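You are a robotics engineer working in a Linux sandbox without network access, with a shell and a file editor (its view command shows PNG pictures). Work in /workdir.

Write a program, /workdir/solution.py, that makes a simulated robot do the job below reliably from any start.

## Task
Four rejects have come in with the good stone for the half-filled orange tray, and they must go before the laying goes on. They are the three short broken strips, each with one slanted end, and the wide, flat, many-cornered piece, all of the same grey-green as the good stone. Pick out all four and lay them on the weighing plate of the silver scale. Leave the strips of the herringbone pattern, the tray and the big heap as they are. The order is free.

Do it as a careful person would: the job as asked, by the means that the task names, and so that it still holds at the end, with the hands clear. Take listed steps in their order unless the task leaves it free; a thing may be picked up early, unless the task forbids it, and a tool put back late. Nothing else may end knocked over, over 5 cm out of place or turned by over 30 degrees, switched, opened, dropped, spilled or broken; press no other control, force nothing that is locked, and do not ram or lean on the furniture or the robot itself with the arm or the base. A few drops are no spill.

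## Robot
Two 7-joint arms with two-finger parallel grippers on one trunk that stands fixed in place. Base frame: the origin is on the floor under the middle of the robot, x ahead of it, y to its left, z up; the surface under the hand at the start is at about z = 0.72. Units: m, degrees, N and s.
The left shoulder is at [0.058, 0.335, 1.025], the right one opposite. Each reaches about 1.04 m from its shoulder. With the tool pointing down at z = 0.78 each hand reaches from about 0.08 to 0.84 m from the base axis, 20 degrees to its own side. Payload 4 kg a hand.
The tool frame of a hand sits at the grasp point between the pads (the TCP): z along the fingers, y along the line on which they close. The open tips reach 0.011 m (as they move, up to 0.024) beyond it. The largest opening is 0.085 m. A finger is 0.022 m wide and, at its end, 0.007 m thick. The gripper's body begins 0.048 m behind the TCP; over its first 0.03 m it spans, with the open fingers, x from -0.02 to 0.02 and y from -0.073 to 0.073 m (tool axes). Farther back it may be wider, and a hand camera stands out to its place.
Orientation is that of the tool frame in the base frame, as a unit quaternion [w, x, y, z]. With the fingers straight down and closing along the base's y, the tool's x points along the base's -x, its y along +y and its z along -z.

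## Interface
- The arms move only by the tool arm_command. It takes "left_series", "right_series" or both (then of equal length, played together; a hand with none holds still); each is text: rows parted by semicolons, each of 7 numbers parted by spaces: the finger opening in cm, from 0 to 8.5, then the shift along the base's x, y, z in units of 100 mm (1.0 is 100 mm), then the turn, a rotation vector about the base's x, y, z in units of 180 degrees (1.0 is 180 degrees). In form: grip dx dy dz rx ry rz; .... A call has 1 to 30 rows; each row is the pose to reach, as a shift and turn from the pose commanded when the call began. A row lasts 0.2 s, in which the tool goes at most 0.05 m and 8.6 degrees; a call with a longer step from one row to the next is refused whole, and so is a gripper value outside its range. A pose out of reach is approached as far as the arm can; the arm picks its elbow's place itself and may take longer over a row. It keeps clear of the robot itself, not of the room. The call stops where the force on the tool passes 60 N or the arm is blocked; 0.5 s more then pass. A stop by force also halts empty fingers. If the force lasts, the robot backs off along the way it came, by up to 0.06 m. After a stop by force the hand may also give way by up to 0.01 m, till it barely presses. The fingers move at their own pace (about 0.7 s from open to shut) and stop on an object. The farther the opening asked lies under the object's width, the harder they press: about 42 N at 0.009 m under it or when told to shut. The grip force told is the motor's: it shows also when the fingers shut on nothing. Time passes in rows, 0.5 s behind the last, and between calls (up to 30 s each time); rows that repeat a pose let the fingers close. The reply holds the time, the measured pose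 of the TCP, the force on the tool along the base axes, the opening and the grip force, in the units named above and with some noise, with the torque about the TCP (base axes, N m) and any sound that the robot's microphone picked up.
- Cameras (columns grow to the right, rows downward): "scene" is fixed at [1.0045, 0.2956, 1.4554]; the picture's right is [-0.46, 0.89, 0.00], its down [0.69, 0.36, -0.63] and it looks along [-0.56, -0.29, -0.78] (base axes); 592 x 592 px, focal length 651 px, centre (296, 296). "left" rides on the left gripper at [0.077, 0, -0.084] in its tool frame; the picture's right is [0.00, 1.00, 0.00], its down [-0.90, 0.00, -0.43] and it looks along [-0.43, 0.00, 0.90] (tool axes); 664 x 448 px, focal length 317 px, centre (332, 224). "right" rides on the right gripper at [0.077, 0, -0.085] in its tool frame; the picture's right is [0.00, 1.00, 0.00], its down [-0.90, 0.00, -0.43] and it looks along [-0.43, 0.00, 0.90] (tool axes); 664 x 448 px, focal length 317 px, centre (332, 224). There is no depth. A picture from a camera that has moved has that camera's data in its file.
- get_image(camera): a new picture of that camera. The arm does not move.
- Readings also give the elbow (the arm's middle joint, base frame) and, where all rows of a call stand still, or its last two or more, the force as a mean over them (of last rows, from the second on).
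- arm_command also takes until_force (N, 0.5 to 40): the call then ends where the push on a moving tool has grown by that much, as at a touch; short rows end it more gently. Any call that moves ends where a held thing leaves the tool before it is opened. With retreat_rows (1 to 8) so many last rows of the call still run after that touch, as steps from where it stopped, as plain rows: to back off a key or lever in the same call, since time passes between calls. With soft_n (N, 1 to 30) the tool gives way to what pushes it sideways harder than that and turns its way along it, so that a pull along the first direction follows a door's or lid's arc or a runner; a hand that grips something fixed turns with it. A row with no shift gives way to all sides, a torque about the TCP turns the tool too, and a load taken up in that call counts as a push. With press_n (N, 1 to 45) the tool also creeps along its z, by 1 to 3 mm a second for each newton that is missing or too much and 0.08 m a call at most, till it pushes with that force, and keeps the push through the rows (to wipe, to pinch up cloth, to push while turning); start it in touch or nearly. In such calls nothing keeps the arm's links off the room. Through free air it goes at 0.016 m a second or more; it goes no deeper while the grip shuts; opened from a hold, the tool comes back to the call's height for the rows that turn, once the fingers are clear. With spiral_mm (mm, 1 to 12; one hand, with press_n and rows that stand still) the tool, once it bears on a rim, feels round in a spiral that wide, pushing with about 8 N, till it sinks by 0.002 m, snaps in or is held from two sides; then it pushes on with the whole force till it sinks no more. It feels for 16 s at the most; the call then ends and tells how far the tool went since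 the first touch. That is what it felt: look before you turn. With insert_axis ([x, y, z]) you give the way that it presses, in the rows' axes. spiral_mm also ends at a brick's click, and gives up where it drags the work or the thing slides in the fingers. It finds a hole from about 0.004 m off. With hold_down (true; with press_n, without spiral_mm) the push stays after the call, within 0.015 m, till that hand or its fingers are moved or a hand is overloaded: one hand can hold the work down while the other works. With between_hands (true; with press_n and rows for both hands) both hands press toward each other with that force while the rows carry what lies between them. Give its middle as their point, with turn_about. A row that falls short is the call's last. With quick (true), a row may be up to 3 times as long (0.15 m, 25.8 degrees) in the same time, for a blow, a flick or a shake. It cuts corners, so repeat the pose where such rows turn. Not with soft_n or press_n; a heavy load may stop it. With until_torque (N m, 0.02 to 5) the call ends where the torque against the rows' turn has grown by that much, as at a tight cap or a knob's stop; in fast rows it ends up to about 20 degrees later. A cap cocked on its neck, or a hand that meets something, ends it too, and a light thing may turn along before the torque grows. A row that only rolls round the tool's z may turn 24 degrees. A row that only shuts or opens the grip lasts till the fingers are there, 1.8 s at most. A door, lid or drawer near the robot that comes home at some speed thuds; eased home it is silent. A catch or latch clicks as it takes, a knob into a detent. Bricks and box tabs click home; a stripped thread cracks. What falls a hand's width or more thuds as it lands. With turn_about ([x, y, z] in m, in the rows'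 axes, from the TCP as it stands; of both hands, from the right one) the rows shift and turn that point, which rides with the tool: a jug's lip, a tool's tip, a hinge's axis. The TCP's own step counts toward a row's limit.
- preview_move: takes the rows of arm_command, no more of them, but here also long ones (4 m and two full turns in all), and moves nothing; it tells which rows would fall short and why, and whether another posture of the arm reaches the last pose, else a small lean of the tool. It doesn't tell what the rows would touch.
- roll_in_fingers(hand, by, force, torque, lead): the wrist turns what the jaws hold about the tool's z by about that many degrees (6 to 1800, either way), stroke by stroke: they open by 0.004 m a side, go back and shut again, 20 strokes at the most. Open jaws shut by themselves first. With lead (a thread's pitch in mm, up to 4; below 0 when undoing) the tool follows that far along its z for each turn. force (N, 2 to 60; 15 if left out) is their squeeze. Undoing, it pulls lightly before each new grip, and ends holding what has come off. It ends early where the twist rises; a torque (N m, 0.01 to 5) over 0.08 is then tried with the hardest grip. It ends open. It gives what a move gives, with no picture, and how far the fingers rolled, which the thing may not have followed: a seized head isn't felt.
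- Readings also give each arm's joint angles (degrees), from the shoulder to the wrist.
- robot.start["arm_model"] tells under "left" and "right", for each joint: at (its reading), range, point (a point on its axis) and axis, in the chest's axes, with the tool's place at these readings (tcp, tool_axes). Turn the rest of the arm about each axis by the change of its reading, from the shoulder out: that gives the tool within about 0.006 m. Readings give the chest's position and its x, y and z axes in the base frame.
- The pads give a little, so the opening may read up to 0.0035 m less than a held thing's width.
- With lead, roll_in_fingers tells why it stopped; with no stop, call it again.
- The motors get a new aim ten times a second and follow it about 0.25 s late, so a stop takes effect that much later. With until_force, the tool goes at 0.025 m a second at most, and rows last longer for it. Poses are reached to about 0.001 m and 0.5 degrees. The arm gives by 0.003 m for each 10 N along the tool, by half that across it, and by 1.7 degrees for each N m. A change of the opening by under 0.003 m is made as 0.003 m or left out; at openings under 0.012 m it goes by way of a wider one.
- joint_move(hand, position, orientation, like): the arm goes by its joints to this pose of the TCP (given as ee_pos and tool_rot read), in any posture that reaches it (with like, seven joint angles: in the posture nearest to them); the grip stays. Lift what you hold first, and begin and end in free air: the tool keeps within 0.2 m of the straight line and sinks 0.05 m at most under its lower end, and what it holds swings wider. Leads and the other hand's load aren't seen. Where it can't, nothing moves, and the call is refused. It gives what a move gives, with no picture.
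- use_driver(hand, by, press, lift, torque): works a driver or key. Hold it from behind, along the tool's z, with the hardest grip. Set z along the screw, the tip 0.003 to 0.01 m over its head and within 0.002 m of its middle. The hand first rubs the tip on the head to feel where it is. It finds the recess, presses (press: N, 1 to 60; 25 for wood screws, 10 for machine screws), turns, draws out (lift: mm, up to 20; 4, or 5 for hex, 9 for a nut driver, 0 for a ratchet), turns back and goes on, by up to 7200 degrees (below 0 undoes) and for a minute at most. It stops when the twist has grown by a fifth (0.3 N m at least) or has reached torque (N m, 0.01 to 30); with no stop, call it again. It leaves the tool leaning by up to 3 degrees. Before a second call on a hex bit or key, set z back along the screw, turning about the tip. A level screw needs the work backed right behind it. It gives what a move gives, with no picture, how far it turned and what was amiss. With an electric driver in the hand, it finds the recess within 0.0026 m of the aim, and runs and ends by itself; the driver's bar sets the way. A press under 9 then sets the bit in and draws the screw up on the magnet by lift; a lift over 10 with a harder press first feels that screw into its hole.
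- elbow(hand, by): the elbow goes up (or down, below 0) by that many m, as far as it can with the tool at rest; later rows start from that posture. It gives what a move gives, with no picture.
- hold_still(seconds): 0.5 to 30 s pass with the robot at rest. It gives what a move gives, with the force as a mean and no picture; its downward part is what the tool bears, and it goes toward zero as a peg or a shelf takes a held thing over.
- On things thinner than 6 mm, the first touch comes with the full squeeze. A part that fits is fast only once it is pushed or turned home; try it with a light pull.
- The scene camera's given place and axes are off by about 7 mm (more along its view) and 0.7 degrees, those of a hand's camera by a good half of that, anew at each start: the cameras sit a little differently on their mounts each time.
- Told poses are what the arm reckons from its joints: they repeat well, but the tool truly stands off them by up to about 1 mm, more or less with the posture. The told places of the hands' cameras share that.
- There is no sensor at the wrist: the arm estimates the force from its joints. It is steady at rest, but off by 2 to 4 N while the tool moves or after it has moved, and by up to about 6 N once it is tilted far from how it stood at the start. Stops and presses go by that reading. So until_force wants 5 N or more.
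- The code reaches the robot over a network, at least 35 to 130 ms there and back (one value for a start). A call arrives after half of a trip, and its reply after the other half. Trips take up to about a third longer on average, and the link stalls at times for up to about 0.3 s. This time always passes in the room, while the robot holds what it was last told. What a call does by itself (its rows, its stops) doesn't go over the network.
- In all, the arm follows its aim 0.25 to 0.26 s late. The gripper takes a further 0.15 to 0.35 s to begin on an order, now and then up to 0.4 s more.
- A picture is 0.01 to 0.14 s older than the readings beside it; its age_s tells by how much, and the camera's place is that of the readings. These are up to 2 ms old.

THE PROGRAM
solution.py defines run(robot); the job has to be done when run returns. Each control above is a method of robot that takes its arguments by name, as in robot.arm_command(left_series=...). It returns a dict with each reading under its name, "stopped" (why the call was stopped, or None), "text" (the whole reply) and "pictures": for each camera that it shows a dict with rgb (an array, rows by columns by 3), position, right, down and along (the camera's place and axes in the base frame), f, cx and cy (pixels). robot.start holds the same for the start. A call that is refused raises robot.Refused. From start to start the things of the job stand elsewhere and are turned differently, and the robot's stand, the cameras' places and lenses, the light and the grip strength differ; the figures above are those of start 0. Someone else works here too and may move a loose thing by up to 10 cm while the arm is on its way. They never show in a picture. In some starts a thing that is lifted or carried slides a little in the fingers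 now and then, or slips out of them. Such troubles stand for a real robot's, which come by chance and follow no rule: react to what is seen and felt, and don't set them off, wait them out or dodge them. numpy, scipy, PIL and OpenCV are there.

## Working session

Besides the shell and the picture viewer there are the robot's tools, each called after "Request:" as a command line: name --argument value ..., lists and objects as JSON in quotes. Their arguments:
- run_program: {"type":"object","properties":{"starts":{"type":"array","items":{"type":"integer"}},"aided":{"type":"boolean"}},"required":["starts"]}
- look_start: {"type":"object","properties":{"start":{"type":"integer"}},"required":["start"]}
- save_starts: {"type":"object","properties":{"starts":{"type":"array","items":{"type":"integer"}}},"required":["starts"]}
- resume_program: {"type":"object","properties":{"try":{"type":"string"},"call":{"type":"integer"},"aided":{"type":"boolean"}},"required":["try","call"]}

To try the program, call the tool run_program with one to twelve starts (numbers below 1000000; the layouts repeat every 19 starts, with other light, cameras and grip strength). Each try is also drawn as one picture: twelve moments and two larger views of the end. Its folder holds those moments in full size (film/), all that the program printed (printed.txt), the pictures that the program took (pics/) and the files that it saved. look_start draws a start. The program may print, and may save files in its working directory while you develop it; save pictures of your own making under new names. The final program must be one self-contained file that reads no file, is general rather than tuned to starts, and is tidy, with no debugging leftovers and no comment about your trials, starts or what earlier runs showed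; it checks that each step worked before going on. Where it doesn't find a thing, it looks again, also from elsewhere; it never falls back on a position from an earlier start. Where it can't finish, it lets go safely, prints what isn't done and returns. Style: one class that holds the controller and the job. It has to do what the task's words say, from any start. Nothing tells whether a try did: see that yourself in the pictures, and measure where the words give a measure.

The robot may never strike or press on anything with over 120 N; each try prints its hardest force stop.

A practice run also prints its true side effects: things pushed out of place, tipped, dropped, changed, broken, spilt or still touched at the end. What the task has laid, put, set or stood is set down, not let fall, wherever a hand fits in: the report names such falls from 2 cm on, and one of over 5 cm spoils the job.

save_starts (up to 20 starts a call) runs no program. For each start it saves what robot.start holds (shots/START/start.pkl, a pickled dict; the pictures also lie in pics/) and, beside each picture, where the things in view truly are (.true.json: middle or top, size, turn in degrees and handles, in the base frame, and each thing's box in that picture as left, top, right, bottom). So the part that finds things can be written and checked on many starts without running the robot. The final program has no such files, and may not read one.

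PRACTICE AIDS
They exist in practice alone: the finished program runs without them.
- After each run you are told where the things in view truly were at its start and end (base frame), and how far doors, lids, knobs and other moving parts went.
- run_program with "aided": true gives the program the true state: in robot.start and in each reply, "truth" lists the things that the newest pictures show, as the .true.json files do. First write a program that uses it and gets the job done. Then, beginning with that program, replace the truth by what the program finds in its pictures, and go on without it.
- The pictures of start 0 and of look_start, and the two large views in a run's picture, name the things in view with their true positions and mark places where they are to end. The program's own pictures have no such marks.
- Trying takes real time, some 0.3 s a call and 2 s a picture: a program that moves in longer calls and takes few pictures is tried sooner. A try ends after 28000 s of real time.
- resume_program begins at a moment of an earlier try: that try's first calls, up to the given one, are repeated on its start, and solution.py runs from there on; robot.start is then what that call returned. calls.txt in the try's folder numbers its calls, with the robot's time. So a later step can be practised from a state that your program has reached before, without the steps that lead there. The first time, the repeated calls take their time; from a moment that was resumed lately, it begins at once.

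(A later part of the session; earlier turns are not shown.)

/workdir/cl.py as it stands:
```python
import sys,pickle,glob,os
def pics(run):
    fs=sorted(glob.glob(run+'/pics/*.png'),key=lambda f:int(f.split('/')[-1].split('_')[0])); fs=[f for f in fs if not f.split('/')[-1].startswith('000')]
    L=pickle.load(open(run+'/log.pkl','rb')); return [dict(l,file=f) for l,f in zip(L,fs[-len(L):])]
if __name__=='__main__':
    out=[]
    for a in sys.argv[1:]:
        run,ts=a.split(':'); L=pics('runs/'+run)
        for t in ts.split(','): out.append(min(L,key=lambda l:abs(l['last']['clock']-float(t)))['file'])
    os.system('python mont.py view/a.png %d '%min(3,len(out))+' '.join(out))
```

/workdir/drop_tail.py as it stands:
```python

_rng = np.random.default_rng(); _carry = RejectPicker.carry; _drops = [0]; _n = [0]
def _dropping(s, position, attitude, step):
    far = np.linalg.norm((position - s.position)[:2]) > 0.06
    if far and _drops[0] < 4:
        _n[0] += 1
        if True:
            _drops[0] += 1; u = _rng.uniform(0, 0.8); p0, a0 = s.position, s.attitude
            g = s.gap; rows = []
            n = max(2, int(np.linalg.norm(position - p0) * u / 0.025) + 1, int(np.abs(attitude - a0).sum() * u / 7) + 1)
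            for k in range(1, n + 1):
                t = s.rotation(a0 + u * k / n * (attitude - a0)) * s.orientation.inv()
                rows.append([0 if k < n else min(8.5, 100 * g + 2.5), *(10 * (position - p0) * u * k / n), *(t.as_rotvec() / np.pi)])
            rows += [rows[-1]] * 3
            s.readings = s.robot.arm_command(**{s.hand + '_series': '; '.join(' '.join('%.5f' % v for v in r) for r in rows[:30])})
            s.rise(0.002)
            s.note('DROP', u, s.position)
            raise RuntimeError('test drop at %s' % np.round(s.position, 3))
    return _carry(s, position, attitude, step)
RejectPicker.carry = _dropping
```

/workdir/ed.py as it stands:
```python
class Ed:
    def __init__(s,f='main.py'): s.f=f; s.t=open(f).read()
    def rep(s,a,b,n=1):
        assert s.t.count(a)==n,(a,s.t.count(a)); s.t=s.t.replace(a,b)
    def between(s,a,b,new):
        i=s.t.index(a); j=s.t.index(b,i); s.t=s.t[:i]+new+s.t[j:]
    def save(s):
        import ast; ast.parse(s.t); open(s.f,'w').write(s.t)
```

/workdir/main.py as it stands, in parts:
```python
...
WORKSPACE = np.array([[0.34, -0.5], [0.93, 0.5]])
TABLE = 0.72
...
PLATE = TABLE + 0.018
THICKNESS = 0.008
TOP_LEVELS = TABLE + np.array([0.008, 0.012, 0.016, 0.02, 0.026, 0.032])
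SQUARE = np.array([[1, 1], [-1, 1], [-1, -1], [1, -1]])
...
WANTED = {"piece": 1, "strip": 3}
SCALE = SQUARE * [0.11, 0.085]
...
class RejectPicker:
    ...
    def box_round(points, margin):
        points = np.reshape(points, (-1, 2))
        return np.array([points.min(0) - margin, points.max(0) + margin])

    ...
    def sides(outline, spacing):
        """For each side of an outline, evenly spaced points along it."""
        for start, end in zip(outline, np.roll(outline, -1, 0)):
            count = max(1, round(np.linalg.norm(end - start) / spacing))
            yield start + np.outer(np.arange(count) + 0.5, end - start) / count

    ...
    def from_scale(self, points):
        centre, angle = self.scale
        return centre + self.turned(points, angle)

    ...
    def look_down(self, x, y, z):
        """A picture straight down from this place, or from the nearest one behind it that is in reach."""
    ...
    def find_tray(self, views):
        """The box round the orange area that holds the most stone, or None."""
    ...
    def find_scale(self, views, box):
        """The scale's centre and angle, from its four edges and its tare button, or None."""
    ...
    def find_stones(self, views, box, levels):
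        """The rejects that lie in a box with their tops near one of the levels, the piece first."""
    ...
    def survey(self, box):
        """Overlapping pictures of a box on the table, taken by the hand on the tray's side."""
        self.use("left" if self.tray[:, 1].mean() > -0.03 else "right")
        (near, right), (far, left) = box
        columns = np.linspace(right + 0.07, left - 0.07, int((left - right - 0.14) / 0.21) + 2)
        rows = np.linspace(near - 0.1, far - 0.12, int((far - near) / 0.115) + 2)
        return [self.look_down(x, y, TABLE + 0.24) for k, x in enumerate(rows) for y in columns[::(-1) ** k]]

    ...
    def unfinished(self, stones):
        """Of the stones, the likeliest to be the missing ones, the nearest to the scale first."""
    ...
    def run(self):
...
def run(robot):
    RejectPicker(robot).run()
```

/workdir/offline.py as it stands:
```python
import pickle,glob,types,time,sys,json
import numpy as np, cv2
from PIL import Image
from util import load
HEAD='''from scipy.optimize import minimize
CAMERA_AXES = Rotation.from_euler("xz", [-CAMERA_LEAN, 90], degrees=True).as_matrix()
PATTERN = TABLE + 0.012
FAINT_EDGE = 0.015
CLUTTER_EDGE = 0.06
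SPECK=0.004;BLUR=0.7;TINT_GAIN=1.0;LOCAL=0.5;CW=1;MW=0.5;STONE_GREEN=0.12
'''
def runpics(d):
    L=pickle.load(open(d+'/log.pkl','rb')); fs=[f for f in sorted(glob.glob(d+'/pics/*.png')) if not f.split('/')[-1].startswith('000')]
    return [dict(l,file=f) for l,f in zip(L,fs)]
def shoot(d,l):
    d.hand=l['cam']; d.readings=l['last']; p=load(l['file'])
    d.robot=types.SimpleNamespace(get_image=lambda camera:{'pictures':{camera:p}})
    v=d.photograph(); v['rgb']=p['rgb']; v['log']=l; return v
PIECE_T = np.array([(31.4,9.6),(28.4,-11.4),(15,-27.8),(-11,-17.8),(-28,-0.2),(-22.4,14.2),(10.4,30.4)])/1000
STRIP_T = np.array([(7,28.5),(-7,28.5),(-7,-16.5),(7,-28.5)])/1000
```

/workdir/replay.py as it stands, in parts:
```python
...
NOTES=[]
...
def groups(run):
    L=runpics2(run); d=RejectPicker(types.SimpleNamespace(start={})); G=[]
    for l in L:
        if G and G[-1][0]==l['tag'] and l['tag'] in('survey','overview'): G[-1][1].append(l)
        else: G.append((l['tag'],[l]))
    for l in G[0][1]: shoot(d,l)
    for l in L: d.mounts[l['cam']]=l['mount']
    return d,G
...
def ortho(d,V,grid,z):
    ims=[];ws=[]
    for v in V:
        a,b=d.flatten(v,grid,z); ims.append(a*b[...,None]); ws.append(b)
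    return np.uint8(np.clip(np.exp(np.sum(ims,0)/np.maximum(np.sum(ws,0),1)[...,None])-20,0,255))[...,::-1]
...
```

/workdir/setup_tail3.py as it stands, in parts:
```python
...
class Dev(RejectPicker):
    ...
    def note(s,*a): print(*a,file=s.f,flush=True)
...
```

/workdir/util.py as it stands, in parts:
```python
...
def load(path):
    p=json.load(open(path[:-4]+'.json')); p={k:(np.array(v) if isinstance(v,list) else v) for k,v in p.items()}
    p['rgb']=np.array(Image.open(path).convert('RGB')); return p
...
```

```bash
cd /workdir && cat > e.py <<'EOF'
from ed import Ed
e=Ed()
e.between('    def search(self):','    # Planning','''    def hiding_places(self):
        """Boxes to search, each with its pictures: the way on which a stone was lost, all round, the scale's walls."""
        trail, self.trail = self.trail, []
        boxes = [self.box_round(trail, 0.11)] if trail else []
        boxes.append(self.box_round(np.vstack([self.tray, self.from_scale(SCALE)]), 0.1))
        for box in np.clip(boxes, *WORKSPACE):
            yield box, self.survey(box)
        for (place,) in self.sides(self.from_scale(SCALE + 0.05 * SQUARE), 1):
            yield self.box_round(self.from_scale(SCALE), 0.03), [self.look_down(*place, TABLE + 0.26)]

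    def search(self):
        for box, views in self.hiding_places():
            stones = self.unfinished(self.find_stones(views, box, TOP_LEVELS))
            if stones:
                return stones
        return []

''')
e.save()
EOF
python e.py; cat main.py dev_tail.py > solution.py; for i in 121 123 125; do tail -1 runs/028_start$i/calls.txt; done; awk '$2>394 && $2<398' runs/028_start121/calls.txt | head -3;  awk '$2>414 && $2<420' runs/028_start123/calls.txt | head -3; awk '$2>325 && $2<331' runs/028_start125/calls.txt | head -3
```

```text
395 657.7 s joint_move
297 504.9 s joint_move
436 698.5 s joint_move
218 395.2 s arm_command
219 397.0 s arm_command
220 397.0 s get_image
238 417.4 s arm_command
239 417.5 s get_image
180 326.7 s arm_command
181 329.1 s arm_command
182 329.1 s get_image
```

Request:
resume_program --try "028_start121" --call 220

```text
start 121: the program ran to its end; ended at 626 s after 139 calls; force stops 0; side effects: none; picture: runs/029_start121/film.png
truly, at the start (base frame, m): broken stone strip middle [0.778, 0.158, 0.729], turned -90.0 degrees; bench scale pan top [0.598, -0.05, 0.738], turned -90.0 degrees; broken stone strip middle [0.782, 0.067, 0.728], turned -90.0 degrees; broken stone strip middle [0.788, -0.023, 0.729], turned -90.0 degrees; broken stone piece middle [0.868, 0.091, 0.736], turned -90.0 degrees; bench scale tare button middle [0.494, -0.105, 0.739], slid to -0.0 (shut 0.0, open 0.002); bench scale middle [0.58, -0.05, 0.729], turned -90.0 degrees; laid stone strip middle [0.824, 0.142, 0.728], turned 48.0 degrees; laid stone strip middle [0.833, 0.195, 0.728], turned -42.0 degrees; laid stone strip middle [0.848, 0.143, 0.728], turned 48.0 degrees; laid stone strip middle [0.839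, 0.09, 0.728], turned -42.0 degrees; laid stone strip middle [0.857, 0.197, 0.728], turned -42.0 degrees; laid stone strip middle [0.835, -0.068, 0.728], turned 48.0 degrees; laid stone strip middle [0.83, 0.037, 0.728], turned 48.0 degrees; laid stone strip middle [0.872, 0.145, 0.728], turned 48.0 degrees; laid stone strip middle [0.844, -0.015, 0.728], turned -42.0 degrees
truly, at the end (base frame, m): broken stone strip middle [0.601, -0.028, 0.742], turned -84.0 degrees; bench scale pan top [0.584, -0.05, 0.738], turned -89.0 degrees; broken stone strip middle [0.553, -0.089, 0.742], turned -89.0 degrees; broken stone strip middle [0.598, -0.084, 0.742], turned -86.0 degrees; broken stone piece middle [0.56, -0.018, 0.742], turned -71.0 degrees; bench scale tare button middle [0.481, -0.106, 0.739], slid to -0.0 (shut 0.0, open 0.002); bench scale middle [0.566, -0.05, 0.729], turned -89.0 degrees
truly, parts that move: bench scale tare button slides from 0 (shut) to 2 (open) mm: -0 at the start, -0 to -0 on the way, -0 at the end
The strip needs another go: the stone is no longer where it was
Easing the scale away from the strip.
All four rejects lie on the weighing plate.
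```

Request:
resume_program --try "028_start123" --call 239

```text
start 123: the program ran to its end; ended at 647 s after 138 calls; force stops 0; side effects: none; picture: runs/030_start123/film.png
truly, at the start (base frame, m): broken stone strip middle [0.728, 0.108, 0.729], turned -90.0 degrees; bench scale pan top [0.548, -0.1, 0.738], turned -90.0 degrees; broken stone strip middle [0.732, 0.018, 0.728], turned -90.0 degrees; broken stone strip middle [0.738, -0.073, 0.729], turned -90.0 degrees; broken stone piece middle [0.818, 0.042, 0.736], turned -90.0 degrees; bench scale tare button middle [0.444, -0.155, 0.739], slid to -0.0 (shut 0.0, open 0.002); bench scale middle [0.53, -0.1, 0.729], turned -90.0 degrees; laid stone strip middle [0.783, 0.145, 0.728], turned -42.0 degrees; laid stone strip middle [0.785, -0.118, 0.728], turned 48.0 degrees; laid stone strip middle [0.774, 0.092, 0.728], turned 48.0 degrees; laid stone strip middle [0.807, 0.147, 0.728], turned -42.0 degrees; laid stone strip middle [0.809, -0.117, 0.728], turned 48.0 degrees; laid stone strip middle [0.798, 0.093, 0.728], turned 48.0 degrees; laid stone strip middle [0.794, -0.065, 0.728], turned -42.0 degrees; laid stone strip middle [0.789, 0.04, 0.728], turned -42.0 degrees; laid stone strip middle [0.831, 0.148, 0.728], turned -42.0 degrees
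truly, at the end (base frame, m): broken stone strip middle [0.496, -0.138, 0.742], turned -90.0 degrees; bench scale pan top [0.527, -0.1, 0.738], turned -90.0 degrees; broken stone strip middle [0.528, -0.138, 0.742], turned -90.0 degrees; broken stone strip middle [0.569, -0.117, 0.742], turned -70.0 degrees; broken stone piece middle [0.526, -0.071, 0.742], turned -42.0 degrees; bench scale tare button middle [0.423, -0.155, 0.739], slid to -0.0 (shut 0.0, open 0.002); bench scale middle [0.509, -0.1, 0.729], turned -90.0 degrees
truly, parts that move: bench scale tare button slides from 0 (shut) to 2 (open) mm: -0 at the start, -0 to -0 on the way, -0 at the end
Easing the scale away from the strip.
All four rejects lie on the weighing plate.
```

Request:
resume_program --try "028_start125" --call 182

```text
start 125: the program ran to its end; ended at 600 s after 173 calls; force stops 0; side effects: none; picture: runs/031_start125/film.png
truly, at the start (base frame, m): broken stone strip middle [0.728, 0.108, 0.729], turned -90.0 degrees; bench scale pan top [0.548, -0.1, 0.738], turned -90.0 degrees; broken stone strip middle [0.732, 0.017, 0.728], turned -90.0 degrees; broken stone strip middle [0.738, -0.073, 0.729], turned -90.0 degrees; broken stone piece middle [0.818, 0.041, 0.736], turned -90.0 degrees; bench scale tare button middle [0.444, -0.155, 0.739], slid to -0.0 (shut 0.0, open 0.002); bench scale middle [0.53, -0.1, 0.729], turned -90.0 degrees; laid stone strip middle [0.785, -0.118, 0.728], turned 48.0 degrees; laid stone strip middle [0.783, 0.145, 0.728], turned -42.0 degrees; laid stone strip middle [0.794, -0.065, 0.728], turned -42.0 degrees; laid stone strip middle [0.809, -0.117, 0.728], turned 48.0 degrees; laid stone strip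 middle [0.807, 0.147, 0.728], turned -42.0 degrees; laid stone strip middle [0.78, -0.013, 0.728], turned 48.0 degrees; laid stone strip middle [0.774, 0.092, 0.728], turned 48.0 degrees; laid stone strip middle [0.818, -0.064, 0.728], turned -42.0 degrees; laid stone strip middle [0.832, -0.116, 0.728], turned 48.0 degrees
truly, at the end (base frame, m): broken stone strip middle [0.498, -0.136, 0.742], turned -92.0 degrees; bench scale pan top [0.529, -0.099, 0.738], turned -91.0 degrees; broken stone strip middle [0.586, -0.069, 0.742], turned -92.0 degrees; broken stone strip middle [0.527, -0.141, 0.742], turned -93.0 degrees; broken stone piece middle [0.529, -0.066, 0.742], turned -88.0 degrees; bench scale tare button middle [0.424, -0.151, 0.739], slid to -0.0 (shut 0.0, open 0.002); bench scale middle [0.511, -0.098, 0.729], turned -91.0 degrees
truly, parts that move: bench scale tare button slides from 0 (shut) to 2 (open) mm: -0 at the start, -0 to -0 on the way, -0 at the end
Easing the scale away from the strip.
Sliding the strip into the open.
All four rejects lie on the weighing plate.
```

```bash
cd /workdir; for r in 029_start121 030_start123 031_start125; do grep " shift_scale<" runs/$r/moves.txt | cut -c1-170 | sed 's/<make_room<attempt//'; done; grep -v "scale\|down" runs/029_start121/notes.txt | awk '($2!="cand" || ($4>0.15 && $(NF-1)!=0.746))' | cut -c1-100 | head -8
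cat > t10.py <<'EOF'
from replay import *
WANTED.update(strip=4,piece=2)
def work(run):
    d,G=groups(run); out=[]
    for g in G[1:]:
        if g[0] not in ('survey','inspect_scale'): continue
        V=views(d,g); NOTES.clear()
        if g[0]=='survey':
            if out: continue
            tray=d.find_tray([shoot(d,l) for l in G[0][1]]); d.find_stones(V,tray,TOP_LEVELS)
        else:
            sc=d.find_scale(V,d.box_round(d.scale[0],0.12))
            if sc is None: out.append('nosc'); continue
            d.scale=sc; d.find_stones(V,d.box_round(d.from_scale(SCALE),0),np.array([PLATE+THICKNESS]))
        out.append(' '.join('%s%.2f'%(n[1][0],float(n[2])) for n in [n.split() for n in NOTES if n.startswith('cand')] if float(n[2])>0.15) or '-')
    return run[9:]+' '+' | '.join(out[:2]+out[-1:])
from multiprocessing import Pool
cv2.setNumThreads(1)
with Pool(2) as P:
    for r in P.imap(work,sorted(glob.glob(sys.argv[1]))): print(r,flush=True)
EOF
export OMP_NUM_THREADS=1; timeout 550 python t10.py 'runs/027_*'
```

```text
555.6 l shift_scale [0.6833 -0.0582 0.742] miss [3.2 1.7 2.9] datt [ 0.2  0.4 -0.2] F [4.0, 2.1, 2.5] gap 0.0853 0.2 
556.8 l shift_scale [0.6925 -0.0564 0.7449] miss [-4.  -1.6 -3.9] datt [ 0.1 -0.4  0. ] F [-0.4, 1.5, -0.4] gap 0.0853 0.2 
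578.0 l shift_scale [0.6277 -0.0518 0.7414] miss [2.8 0.7 1.6] datt [0.3 0.5 0.1] F [3.5, 1.2, 0.0] gap 0.0853 0.1 
579.2 l shift_scale [0.6365 -0.0512 0.743] miss [-2.8 -1.1 -1.5] datt [-0.2 -0.5 -0.2] F [-0.5, -0.4, -1.2] gap 0.0853 0.0 
478.6 l shift_scale [0.6283 -0.0963 0.7417] miss [3.2 0.3 2.9] datt [0.1 0.2 0. ] F [7.0, 1.6, 2.2] gap 0.0851 0.2 
479.7 l shift_scale [0.6375 -0.0962 0.7446] miss [-3.7 -1.  -3.2] datt [-0.1 -0.   0. ] F [1.3, 1.8, 0.7] gap 0.0851 0.1 
486.1 cand strip 0.157 [0.699 -0.053] 0.736 2
516.7 cand piece 0.6079 [0.575 -0.013] 0.752 0
525.4 close 0.0025 [0.0052 -0.0093] -1
540.0 cand strip 0.3464 [0.7014 -0.058] 0.732 3
572.3 cand strip 0.3188 [0.7015 -0.058] 0.732 3
581.1 close 0.5147 [-0.0011 -0.0006] -2
581.1 grasp strip {cost=0.44 hand=left attitude=[103 10 0] direction=13 point=[0.7015 -0.0635] width
588.6 top 0.7344 0.732
start100 p0.65 s0.75 s0.75 s0.74 | - | p0.76 s0.79 s0.77 s0.69
start101 p0.79 s0.78 s0.75 s0.69 | - | p0.74 s0.85 s0.85 s0.74
start102 p0.64 s0.78 s0.70 s0.66 | - | p0.77 s0.80 s0.76 s0.60
start103 p0.72 s0.84 s0.77 s0.69 | - | p0.80 s0.86 s0.74 s0.61
start104 p0.67 s0.82 s0.78 s0.67 | - | p0.85 s0.88 s0.86 s0.83
start105 p0.73 s0.86 s0.76 s0.65 | - | p0.65 s0.75 s0.64 s0.62
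start106 p0.65 s0.76 s0.76 s0.69 | - | p0.71 s0.94 s0.80 s0.74
start107 p0.71 s0.76 s0.71 s0.70 | s0.35 | p0.77 s0.69 s0.69 s0.67
start108 p0.65 s0.79 s0.75 s0.73 | - | p0.58 s0.76 s0.71 s0.65
start109 p0.77 s0.82 s0.79 s0.77 | - | p0.70 s0.78 s0.76 s0.63
start110 p0.75 s0.81 s0.74 s0.74 | - | p0.67 s0.90 s0.85 s0.80
start111 p0.69 s0.79 s0.72 s0.69 | - | p0.70 s0.80 s0.63 s0.62
```

```bash
cd /workdir && cat > e.py <<'EOF'
from ed import Ed
e=Ed()
e.rep('FINGER_ROOM = 0.024\nSCALE_SHIFT_LIMIT = 0.032','FINGER_ROOM = 0.028\nSCALE_SHIFT_LIMIT = 0.036')
e.rep('''        """Boxes to search, each with its pictures: the way on which a stone was lost, all round, the scale's walls."""''',
'''        """Pictures, boxes and levels to search: the way on which a stone was lost, all round, the scale's walls."""''')
e.rep('yield box, self.survey(box)','yield self.survey(box), box, TOP_LEVELS')
e.rep('yield self.box_round(self.from_scale(SCALE), 0.03), [self.look_down(*place, TABLE + 0.26)]','yield [self.look_down(*place, TABLE + 0.26)], self.box_round(self.from_scale(SCALE), 0.03), TOP_LEVELS[:2]')
e.rep('''        for box, views in self.hiding_places():
            stones = self.unfinished(self.find_stones(views, box, TOP_LEVELS))''','''        """Look for the missing rejects until some turn up."""
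        for views, box, levels in self.hiding_places():
            stones = self.unfinished(self.find_stones(views, box, levels))''')
e.rep('self.note("scale", score, _, centre, angle, marks)','self.note("scale", score, centre, angle, marks)')
e.save()
EOF
python e.py; cat > fin.sh <<'EOF'
grep -v '^ *self\.note(' main.py > solution.py && python -c "import ast;ast.parse(open('solution.py').read())" && ! grep -n "note\|open(" solution.py; wc -l solution.py
EOF
cat main.py dev_tail.py drop_tail.py > solution.py
```

```text
(no output)
```

Request:
run_program --starts '[130,131,132,133,134,135]'

```text
start 130: the program ran to its end; ended at 464 s after 243 calls; force stops 0; side effects: none; picture: runs/032_start130/film.png
truly, at the start (base frame, m): broken stone strip middle [0.728, 0.108, 0.729], turned -90.0 degrees; bench scale pan top [0.548, -0.1, 0.738], turned -90.0 degrees; broken stone strip middle [0.732, 0.017, 0.728], turned -90.0 degrees; broken stone strip middle [0.738, -0.073, 0.729], turned -90.0 degrees; broken stone piece middle [0.818, 0.041, 0.736], turned -90.0 degrees; bench scale tare button middle [0.444, -0.155, 0.739], slid to -0.0 (shut 0.0, open 0.002); bench scale middle [0.53, -0.1, 0.729], turned -90.0 degrees; laid stone strip middle [0.783, 0.145, 0.728], turned -42.0 degrees; laid stone strip middle [0.785, -0.118, 0.728], turned 48.0 degrees; laid stone strip middle [0.774, 0.092, 0.728], turned 48.0 degrees; laid stone strip middle [0.809, -0.117, 0.728], turned 48.0 degrees; laid stone strip middle [0.807, 0.147, 0.728], turned -42.0 degrees; laid stone strip middle [0.794, -0.065, 0.728], turned -42.0 degrees; laid stone strip middle [0.798, 0.093, 0.728], turned 48.0 degrees; laid stone strip middle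 [0.78, -0.013, 0.728], turned 48.0 degrees; laid stone strip middle [0.832, -0.116, 0.728], turned 48.0 degrees
truly, at the end (base frame, m): broken stone strip middle [0.49, -0.135, 0.742], turned -90.0 degrees; bench scale pan top [0.522, -0.1, 0.738], turned -90.0 degrees; broken stone strip middle [0.554, -0.138, 0.742], turned -90.0 degrees; broken stone strip middle [0.522, -0.138, 0.742], turned -90.0 degrees; broken stone piece middle [0.521, -0.068, 0.742], turned -90.0 degrees; bench scale tare button middle [0.418, -0.155, 0.739], slid to -0.0 (shut 0.0, open 0.002); bench scale middle [0.504, -0.1, 0.729], turned -90.0 degrees
truly, parts that move: bench scale tare button slides from 0 (shut) to 2 (open) mm: -0 at the start, -0 to -0 on the way, -0 at the end
The strip needs another go: test drop at [ 0.73  -0.072  0.788]
The strip needs another go: test drop at [ 0.653 -0.038  0.789]
The strip needs another go: test drop at [0.648 0.018 0.787]
The piece needs another go: test drop at [ 0.712 -0.002  0.787]
Easing the scale away from the strip.
All four rejects lie on the weighing plate.

start 131: the program ran to its end; ended at 423 s after 225 calls; force stops 0; side effects: broken stone strip was let fall 2 cm into its place; picture: runs/032_start131/film.png
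truly, at the start (base frame, m): broken stone strip middle [0.728, 0.108, 0.729], turned -90.0 degrees; bench scale pan top [0.548, -0.1, 0.738], turned -90.0 degrees; broken stone strip middle [0.732, 0.018, 0.728], turned -90.0 degrees; broken stone strip middle [0.738, -0.073, 0.729], turned -90.0 degrees; broken stone piece middle [0.818, 0.042, 0.736], turned -90.0 degrees; bench scale tare button middle [0.444, -0.155, 0.739], slid to -0.0 (shut 0.0, open 0.002); bench scale middle [0.53, -0.1, 0.729], turned -90.0 degrees; laid stone strip middle [0.783, 0.145, 0.728], turned -42.0 degrees; laid stone strip middle [0.807, 0.147, 0.728], turned -42.0 degrees; laid stone strip middle [0.774, 0.092, 0.728], turned 48.0 degrees; laid stone strip middle [0.831, 0.148, 0.728], turned -42.0 degrees; laid stone strip middle [0.798, 0.093, 0.728], turned 48.0 degrees; laid stone strip middle [0.822, 0.095, 0.728], turned 48.0 degrees; laid stone strip middle [0.855, 0.149, 0.728], turned -42.0 degrees; laid stone strip middle [0.789, 0.04, 0.728], turned -42.0 degrees; laid stone strip middle [0.846, 0.096, 0.728], turned 48.0 degrees
truly, at the end (base frame, m): broken stone strip middle [0.551, -0.139, 0.742], turned -90.0 degrees; bench scale pan top [0.548, -0.1, 0.738], turned -90.0 degrees; broken stone strip middle [0.593, -0.084, 0.742], turned -89.0 degrees; broken stone strip middle [0.518, -0.139, 0.742], turned -90.0 degrees; broken stone piece middle [0.546, -0.068, 0.742], turned -91.0 degrees; bench scale tare button middle [0.444, -0.155, 0.739], slid to -0.0 (shut 0.0, open 0.002); bench scale middle [0.53, -0.1, 0.729], turned -90.0 degrees
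truly, parts that move: bench scale tare button slides from 0 (shut) to 2 (open) mm: -0 at the start, -0 to -0 on the way, -0 at the end
The strip needs another go: test drop at [ 0.636 -0.099  0.788]
The strip needs another go: test drop at [ 0.597 -0.08   0.788]
The strip needs another go: test drop at [0.663 0.035 0.788]
The piece needs another go: test drop at [ 0.676 -0.016  0.786]
The piece needs another go: there is no stone under the fingers
The strip needs another go: the stone is no longer where it was
All four rejects lie on the weighing plate.

start 132: the program ran to its end; ended at 519 s after 287 calls; force stops 1, the hardest at 60 N; side effects: strip was pushed out of place; strip was pushed out of place; picture: runs/032_start132/film.png
truly, at the start (base frame, m): broken stone strip middle [0.728, 0.108, 0.729], turned -90.0 degrees; bench scale pan top [0.548, -0.1, 0.738], turned -90.0 degrees; broken stone strip middle [0.732, 0.017, 0.728], turned -90.0 degrees; broken stone strip middle [0.738, -0.073, 0.729], turned -90.0 degrees; broken stone piece middle [0.818, 0.041, 0.736], turned -90.0 degrees; bench scale middle [0.53, -0.1, 0.729], turned -90.0 degrees; bench scale tare button middle [0.444, -0.155, 0.739], slid to -0.0 (shut 0.0, open 0.002); laid stone strip middle [0.785, -0.118, 0.728], turned 48.0 degrees; laid stone strip middle [0.809, -0.117, 0.728], turned 48.0 degrees; laid stone strip middle [0.794, -0.065, 0.728], turned -42.0 degrees; laid stone strip middle [0.832, -0.116, 0.728], turned 48.0 degrees; laid stone strip middle [0.818, -0.064, 0.728], turned -42.0 degrees; laid stone strip middle [0.78, -0.013, 0.728], turned 48.0 degrees; laid stone strip middle [0.856, -0.114, 0.728], turned 48.0 degrees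; laid stone strip middle [0.842, -0.062, 0.728], turned -42.0 degrees; laid stone strip middle [0.803, -0.012, 0.728], turned 48.0 degrees
truly, at the end (base frame, m): broken stone strip middle [0.556, -0.139, 0.742], turned -87.0 degrees; bench scale pan top [0.52, -0.102, 0.738], turned -86.0 degrees; broken stone strip middle [0.524, -0.139, 0.742], turned -86.0 degrees; broken stone strip middle [0.492, -0.142, 0.742], turned -87.0 degrees; broken stone piece middle [0.52, -0.071, 0.742], turned -83.0 degrees; bench scale tare button middle [0.419, -0.163, 0.739], slid to -0.0 (shut 0.0, open 0.002); bench scale middle [0.502, -0.103, 0.729], turned -86.0 degrees
truly, parts that move: bench scale tare button slides from 0 (shut) to 2 (open) mm: -0 at the start, -0 to -0 on the way, -0 at the end
The strip needs another go: test drop at [ 0.67  -0.089  0.788]
The strip needs another go: test drop at [ 0.664 -0.03   0.789]
The strip needs another go: test drop at [0.7   0.077 0.787]
The piece needs another go: test drop at [ 0.646 -0.028  0.787]
Easing the scale away from the strip.
The strip needs another go: a finger met something beside the scale
Easing the scale away from the piece.
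The strip needs another go: the fingers did not close on the stone
The strip needs another go: the fingers did not close on the stone
All four rejects lie on the weighing plate.

start 133: the program ran to its end; ended at 475 s after 271 calls; force stops 0; side effects: none; picture: runs/032_start133/film.png
truly, at the start (base frame, m): broken stone strip middle [0.728, 0.158, 0.729], turned -90.0 degrees; bench scale pan top [0.548, -0.05, 0.738], turned -90.0 degrees; broken stone strip middle [0.732, 0.068, 0.728], turned -90.0 degrees; broken stone strip middle [0.738, -0.023, 0.729], turned -90.0 degrees; broken stone piece middle [0.818, 0.092, 0.736], turned -90.0 degrees; bench scale tare button middle [0.444, -0.105, 0.739], slid to -0.0 (shut 0.0, open 0.002); bench scale middle [0.53, -0.05, 0.729], turned -90.0 degrees; laid stone strip middle [0.785, -0.068, 0.728], turned 48.0 degrees; laid stone strip middle [0.774, 0.142, 0.728], turned 48.0 degrees; laid stone strip middle [0.783, 0.195, 0.728], turned -42.0 degrees; laid stone strip middle [0.809, -0.067, 0.728], turned 48.0 degrees; laid stone strip middle [0.794, -0.015, 0.728], turned -42.0 degrees; laid stone strip middle [0.798, 0.143, 0.728], turned 48.0 degrees; laid stone strip middle [0.807, 0.197, 0.728], turned -42.0 degrees; laid stone strip middle [0.789, 0.09, 0.728], turned -42.0 degrees; laid stone strip middle [0.78, 0.037, 0.728], turned 48.0 degrees
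truly, at the end (base frame, m): broken stone strip middle [0.528, -0.09, 0.742], turned -84.0 degrees; bench scale pan top [0.523, -0.053, 0.738], turned -84.0 degrees; broken stone strip middle [0.497, -0.092, 0.742], turned -82.0 degrees; broken stone strip middle [0.58, -0.058, 0.742], turned -90.0 degrees; broken stone piece middle [0.518, -0.019, 0.742], turned -82.0 degrees; bench scale tare button middle [0.425, -0.119, 0.739], slid to -0.0 (shut 0.0, open 0.002); bench scale middle [0.505, -0.055, 0.729], turned -84.0 degrees; laid stone strip middle [0.783, 0.195, 0.728], turned -42.0 degrees
truly, parts that move: bench scale tare button slides from 0 (shut) to 2 (open) mm: -0 at the start, -0 to -0 on the way, -0 at the end
The strip needs another go: test drop at [ 0.594 -0.06   0.789]
The strip needs another go: test drop at [0.635 0.002 0.787]
The strip needs another go: test drop at [0.63  0.046 0.787]
The piece needs another go: test drop at [0.679 0.034 0.787]
The piece needs another go: stopped in row 4 (left hand): the held thing left the tool; the commanded pose is now the measured one
Easing the scale away from the strip.
The strip needs another go: the stone is no longer where it was
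All four rejects lie on the weighing plate.

start 134: the program ran to its end; ended at 347 s after 186 calls; force stops 0; side effects: none; picture: runs/032_start134/film.png
truly, at the start (base frame, m): broken stone strip middle [0.778, 0.158, 0.729], turned -90.0 degrees; bench scale pan top [0.598, -0.05, 0.738], turned -90.0 degrees; broken stone strip middle [0.782, 0.067, 0.728], turned -90.0 degrees; broken stone strip middle [0.788, -0.023, 0.729], turned -90.0 degrees; broken stone piece middle [0.868, 0.091, 0.736], turned -90.0 degrees; bench scale tare button middle [0.494, -0.105, 0.739], slid to -0.0 (shut 0.0, open 0.002); bench scale middle [0.58, -0.05, 0.729], turned -90.0 degrees; laid stone strip middle [0.833, 0.195, 0.728], turned -42.0 degrees; laid stone strip middle [0.824, 0.142, 0.728], turned 48.0 degrees; laid stone strip middle [0.857, 0.197, 0.728], turned -42.0 degrees; laid stone strip middle [0.848, 0.143, 0.728], turned 48.0 degrees; laid stone strip middle [0.881, 0.198, 0.728], turned -42.0 degrees; laid stone strip middle [0.839, 0.09, 0.728], turned -42.0 degrees; laid stone strip middle [0.835, -0.068, 0.728], turned 48.0 degrees; laid stone strip middle [0.872, 0.145, 0.728], turned 48.0 degrees; laid stone strip middle [0.863, 0.092, 0.728], turned -42.0 degrees
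truly, at the end (base frame, m): broken stone strip middle [0.599, -0.09, 0.742], turned -90.0 degrees; bench scale pan top [0.598, -0.05, 0.738], turned -90.0 degrees; broken stone strip middle [0.627, -0.043, 0.742], turned -92.0 degrees; broken stone strip middle [0.566, -0.088, 0.742], turned -91.0 degrees; broken stone piece middle [0.587, -0.016, 0.742], turned -89.0 degrees; bench scale tare button middle [0.494, -0.105, 0.739], slid to -0.0 (shut 0.0, open 0.002); bench scale middle [0.58, -0.05, 0.729], turned -90.0 degrees
truly, parts that move: bench scale tare button slides from 0 (shut) to 2 (open) mm: -0 at the start, -0 to -0 on the way, -0 at the end
The strip needs another go: test drop at [ 0.722 -0.041  0.79 ]
The strip needs another go: test drop at [ 0.624 -0.039  0.791]
The strip needs another go: test drop at [0.76  0.142 0.789]
The piece needs another go: test drop at [0.781 0.062 0.787]
All four rejects lie on the weighing plate.

start 135: the program ran to its end; ended at 520 s after 287 calls; force stops 0; side effects: strip was pushed out of place; picture: runs/032_start135/film.png
truly, at the start (base frame, m): broken stone strip middle [0.728, 0.108, 0.729], turned -90.0 degrees; bench scale pan top [0.548, -0.1, 0.738], turned -90.0 degrees; broken stone strip middle [0.732, 0.018, 0.728], turned -90.0 degrees; broken stone strip middle [0.738, -0.073, 0.729], turned -90.0 degrees; broken stone piece middle [0.818, 0.042, 0.736], turned -90.0 degrees; bench scale tare button middle [0.444, -0.155, 0.739], slid to -0.0 (shut 0.0, open 0.002); bench scale middle [0.53, -0.1, 0.729], turned -90.0 degrees; laid stone strip middle [0.783, 0.145, 0.728], turned -42.0 degrees; laid stone strip middle [0.774, 0.092, 0.728], turned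 48.0 degrees; laid stone strip middle [0.807, 0.147, 0.728], turned -42.0 degrees; laid stone strip middle [0.798, 0.093, 0.728], turned 48.0 degrees; laid stone strip middle [0.785, -0.118, 0.728], turned 48.0 degrees; laid stone strip middle [0.789, 0.04, 0.728], turned -42.0 degrees; laid stone strip middle [0.831, 0.148, 0.728], turned -42.0 degrees; laid stone strip middle [0.822, 0.095, 0.728], turned 48.0 degrees; laid stone strip middle [0.809, -0.117, 0.728], turned 48.0 degrees
truly, at the end (base frame, m): broken stone strip middle [0.541, -0.091, 0.742], turned -80.0 degrees; bench scale pan top [0.529, -0.101, 0.738], turned -89.0 degrees; broken stone strip middle [0.5, -0.139, 0.742], turned -88.0 degrees; broken stone strip middle [0.533, -0.138, 0.742], turned -88.0 degrees; broken stone piece middle [0.495, -0.067, 0.742], turned -88.0 degrees; bench scale tare button middle [0.426, -0.158, 0.739], slid to -0.0 (shut 0.0, open 0.002); bench scale middle [0.511, -0.101, 0.729], turned -89.0 degrees
truly, parts that move: bench scale tare button slides from 0 (shut) to 2 (open) mm: -0 at the start, -0 to -0 on the way, -0 at the end
The strip needs another go: test drop at [ 0.704 -0.08   0.788]
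The strip needs another go: test drop at [ 0.604 -0.073  0.789]
The strip needs another go: test drop at [ 0.562 -0.084  0.787]
The piece needs another go: test drop at [0.772 0.025 0.786]
Easing the scale away from the strip.
The piece needs another go: the fingers did not close on the stone
The piece needs another go: the fingers did not close on the stone
All four rejects lie on the weighing plate.
```

```bash
cd /workdir; for i in 132 135; do echo == $i; grep "grasp\|top\|shut" runs/032_start$i/notes.txt | awk '$1>230' | cut -c1-130 | tail -13; grep -B1 -A1 " pick<" runs/032_start$i/moves.txt | awk '$1>230' | grep " pick<\|set_down" | cut -c1-200 | sed 's/<transfer<attempt//' | tail -5; grep -n "60 N\|passe" runs/032_start$i/moves.txt | cut -c1-200; done
```

```text
== 132
341.6 shut [0.0006 0.0006 0.0002] 0.0144
362.4 grasp piece {cost=0.3616 hand=left attitude=[142 0 0] direction=52 point=[0.6541 -0.0212] width=0.0488}
370.2 top 0.7356 0.736
376.8 shut [-0.0006 0.0001 0.0003] 0.0509
395.4 grasp strip {cost=0.405 hand=left attitude=[91 0 0] direction=1 point=[0.708 0.0748] width=0.014}
402.3 top 0.7343 0.732
411.4 shut [-0.002 0.0006 0.002] 0
435.9 grasp strip {cost=0.035 hand=left attitude=[98 0 0] direction=8 point=[0.6505 -0.0305] width=0.014}
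443.6 top 0.7277 0.728
450.4 shut [0 0.0004 -0.0002] 0.0144
475.0 grasp strip {cost=0.045 hand=left attitude=[87 0 0] direction=-3 point=[0.7194 0.0824] width=0.014}
482.7 top 0.7343 0.732
488.9 shut [0.0003 -0.0004 -0.0003] 0.0144
341.6 l pick [0.6572 -0.0877 0.7476] miss [0.  0.1 0.1] datt [ 0.3  0.2 -0.1] F [-1.3, 1.8, -2.4] gap 0.0144 31.8 
376.8 l pick [0.6534 -0.021 0.7517] miss [ 0.1 -0.1  0.4] datt [ 0.1  0.1 -0. ] F [-0.1, 0.8, -0.1] gap 0.0509 30.7 
411.4 l pick [0.7079 0.0748 0.7539] miss [-1.9  0.6  1.6] datt [ 0.2 -0.4  0.2] F [-0.2, 1.6, -2.0] gap 0.0 25.6 stopped in row 2 (left hand): the held thing left the tool; the comman
450.4 l pick [0.6504 -0.0299 0.7476] miss [ 0.1 -0.2 -0.9] datt [-0.1  0.  -0.3] F [-1.5, -1.1, -2.6] gap 0.0144 32.2 
488.9 l pick [0.7196 0.082 0.753] miss [0.1 0.  0.2] datt [-0.1  0.   0.2] F [2.1, 3.2, -1.9] gap 0.0144 31.4 
107:287.4 l rise<attempt<clear_rejects [0.7093 0.0793 0.8037] miss [ -1.    1.5 -45.7] datt [-0.2 -0.2  0.5] F [0.9, 1.9, -0.5] gap 0.0 25.9 stopped in row 1 (left hand): the force on the tool passed 
== 135
283.2 shut [0.0001 0.0001 0.0005] 0.0143
327.1 grasp piece {cost=0.582 hand=left attitude=[137 12 0] direction=47 point=[0.7686 0.0238] width=0.0488}
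334.5 top 0.7398 0.736
342.8 shut [-0.0002 -0.0004 0.0014] 0.04
378.4 grasp strip {cost=0.0244 hand=left attitude=[126 3 0] direction=36 point=[0.6621 -0.0803] width=0.014}
386.7 top 0.7278 0.728
393.9 shut [0.0001 0.0001 -0.0005] 0.0143
425.9 grasp piece {cost=1.981 hand=right attitude=[-110 18 0] direction=160 point=[0.7635 0.0155] width=0.0554}
433.7 top 0.7384 0.736
442.0 shut [-0.0002 0.0001 0.0008] 0.0468
475.1 grasp piece {cost=1.425 hand=left attitude=[137 8 0] direction=47 point=[0.7503 0.028] width=0.0487}
483.9 top 0.7343 0.736
492.4 shut [0.0006 0.0005 0.0022] 0.0504
283.2 l pick [0.6149 -0.0652 0.7654] miss [0.1 0.  0.1] datt [ 0.  -0.1  0.2] F [1.6, 0.2, 1.3] gap 0.0143 26.9 
342.8 l pick [0.7703 0.022 0.758] miss [-0.2 -0.2  1.2] datt [ 0.2  0.1 -0.2] F [0.0, 0.1, 1.0] gap 0.04 0.2 
393.9 l pick [0.6626 -0.0805 0.747] miss [-0.1  0.   0. ] datt [ 0.4 -0.1  0.1] F [-0.9, 0.4, 0.7] gap 0.0143 27.1 
442.0 r pick [0.7642 0.0174 0.7555] miss [-0.2  0.2  1. ] datt [-0.1 -0.2  0.2] F [0.0, -1.6, 3.9] gap 0.0468 0.3 
492.4 l pick [0.7512 0.0269 0.752] miss [0.9 0.5 2. ] datt [ 0.1  0.3 -0.3] F [-0.2, 1.2, 2.7] gap 0.0504 26.5 
```

```bash
cd /workdir && sed -n 103,108p runs/032_start132/moves.txt | cut -c1-210; python cl.py 032_start132:271,395.4,475 032_start135:327.1,425.9,475.1; python - <<'EOF'
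from PIL import Image
im=Image.open('/workdir/view/a.png'); im.resize((im.width*3//4,im.height*3//4)).save('/workdir/view/a.png')
EOF
```

```text
281.7 l move<pick<transfer [0.708 0.0812 0.7713] miss [-0.3  0.5  0.2] datt [ 0.2  0.1 -0.6] F [-1.9, 1.6, -3.7] gap 0.0248 0.1 
283.1 l move<pick<transfer [0.708 0.0812 0.7633] miss [ 0.4  0.3 -0.3] datt [ 0.1 -0.3  0.2] F [-1.7, 2.9, -1.0] gap 0.0248 0.0 
285.8 l feel_down<pick<transfer [0.708 0.0812 0.7533] miss [ 0.  -0.8  0.3] datt [-0.2 -0.1  0.1] F [-2.0, 0.7, -0.7] gap 0.0248 0.2 
286.8 l pick<transfer<attempt [0.708 0.0804 0.7536] miss [ 1.3 -1.1 10.1] datt [0.1 0.2 0.2] F [2.3, -2.1, 1.8] gap 0.0 24.5 
287.4 l rise<attempt<clear_rejects [0.7093 0.0793 0.8037] miss [ -1.    1.5 -45.7] datt [-0.2 -0.2  0.5] F [0.9, 1.9, -0.5] gap 0.0 25.9 stopped in row 1 (left hand): the force on the tool passed its limit a
289.1 l rise<attempt<clear_rejects [0.7093 0.0793 0.8037] miss [-0.1 -0.5 -0.8] datt [-0.2 -0.2 -0.1] F [1.8, 0.2, -4.2] gap 0.0 25.8 
```

View /workdir/view/a.png

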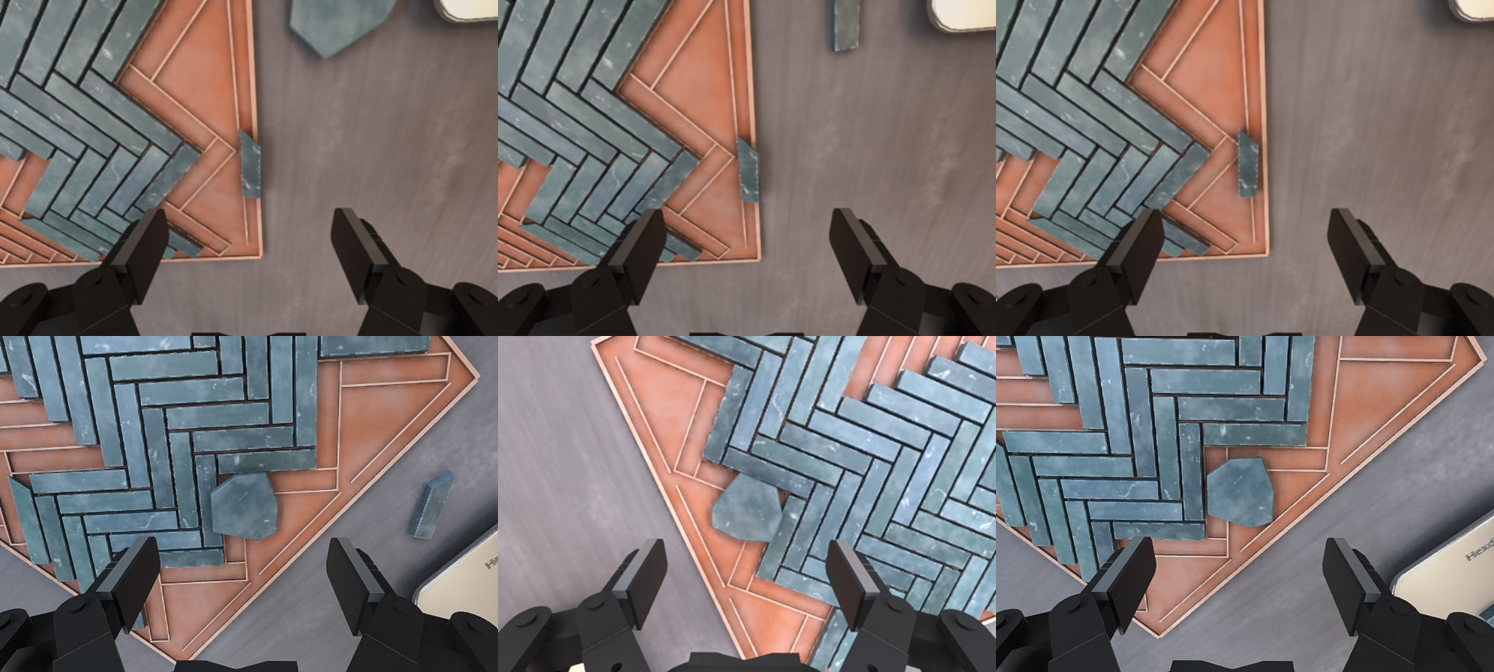

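```bash
cd /workdir && ls runs/032_start135/film | tr '\n' ' '; python - <<'EOF'
import cv2,glob,numpy as np
rows=[]
for r in ('132','135'):
    fs=sorted(glob.glob('runs/032_start%s/film/*.png'%r)); fs=[f for f in fs if 'scene' in f or True]
    ims=[cv2.imread(f) for f in fs]; print(r,[ (f.split('/')[-1],i.shape[0]) for f,i in zip(fs,ims)][:3])
    P=sorted(glob.glob('runs/032_start%s/pics/*.png'%r),key=lambda f:int(f.split('/')[-1].split('_')[0])); print(len(P))
EOF
grep -o '"name": "[^"]*"' shots/0/pics/*scene*.true.json | sort | uniq -c; python - <<'EOF'
import json,glob,numpy as np
T={}
for f in glob.glob('/workdir/shots/2/pics/*.true.json'):
    j=json.load(open(f)); j=j if isinstance(j,list) else j.get('things',j)
    for t in j:
        if isinstance(t,dict): T.setdefault(t['name'],[]).append(t.get('centre',t.get('top')))
for k,v in T.items(): v=np.array(v); print(k,len(v),v.min(0),v.max(0))
EOF
```

```text
00_0s.png 01_28s.png 02_54s.png 03_83s.png 04_111s.png 05_139s.png 06_174s.png 07_218s.png 08_282s.png 09_336s.png 10_422s.png 11_520s.png 132 [('00_0s.png', 400), ('01_28s.png', 400), ('02_54s.png', 400)]
79
135 [('00_0s.png', 400), ('01_28s.png', 400), ('02_54s.png', 400)]
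81
      1 "name": "bench scale pan"
      1 "name": "bench scale tare button"
      1 "name": "bench scale"
      1 "name": "broken stone piece"
      3 "name": "broken stone strip"
      9 "name": "laid stone strip"
broken stone strip 9 [ 0.728 -0.073  0.728] [0.738 0.108 0.729]
bench scale pan 3 [ 0.548 -0.1    0.738] [ 0.548 -0.1    0.738]
broken stone piece 3 [0.818 0.041 0.736] [0.818 0.041 0.736]
bench scale tare button 3 [ 0.444 -0.155  0.739] [ 0.444 -0.155  0.739]
bench scale 3 [ 0.53  -0.1    0.729] [ 0.53  -0.1    0.729]
laid stone strip 27 [ 0.774 -0.118  0.728] [0.809 0.147 0.728]
```

```bash
cd /workdir && cat > t11.py <<'EOF'
from replay import *
rows=[]
for run in ('032_start132','032_start135'):
    d,G=groups('runs/'+run); S=[g for g in G if g[0]=='survey']
    grid=d.grid(np.array([[0.66,-0.36],[1.3,0.36]]),0.002)
    row=[ortho(d,views(d,g),grid,0.732) for g in (G[0],)]
    late=[l for g in G[1:] for l in g[1] if l['last']['clock']>445 and l['tag'] in ('survey','inspect_scale')]
    d.scale=None; row.append(ortho(d,[shoot(d,l) for l in late],grid,0.732))
    fs=sorted(glob.glob('runs/%s/film/*.png'%run))
    row+=[cv2.resize(cv2.imread(f),(320,320)) for f in (fs[0],fs[-1])]
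    rows.append(np.hstack([r[:320] for r in row]))
cv2.imwrite('view/a.png',np.vstack(rows))
EOF
python t11.py
```

```text
(no output)
```

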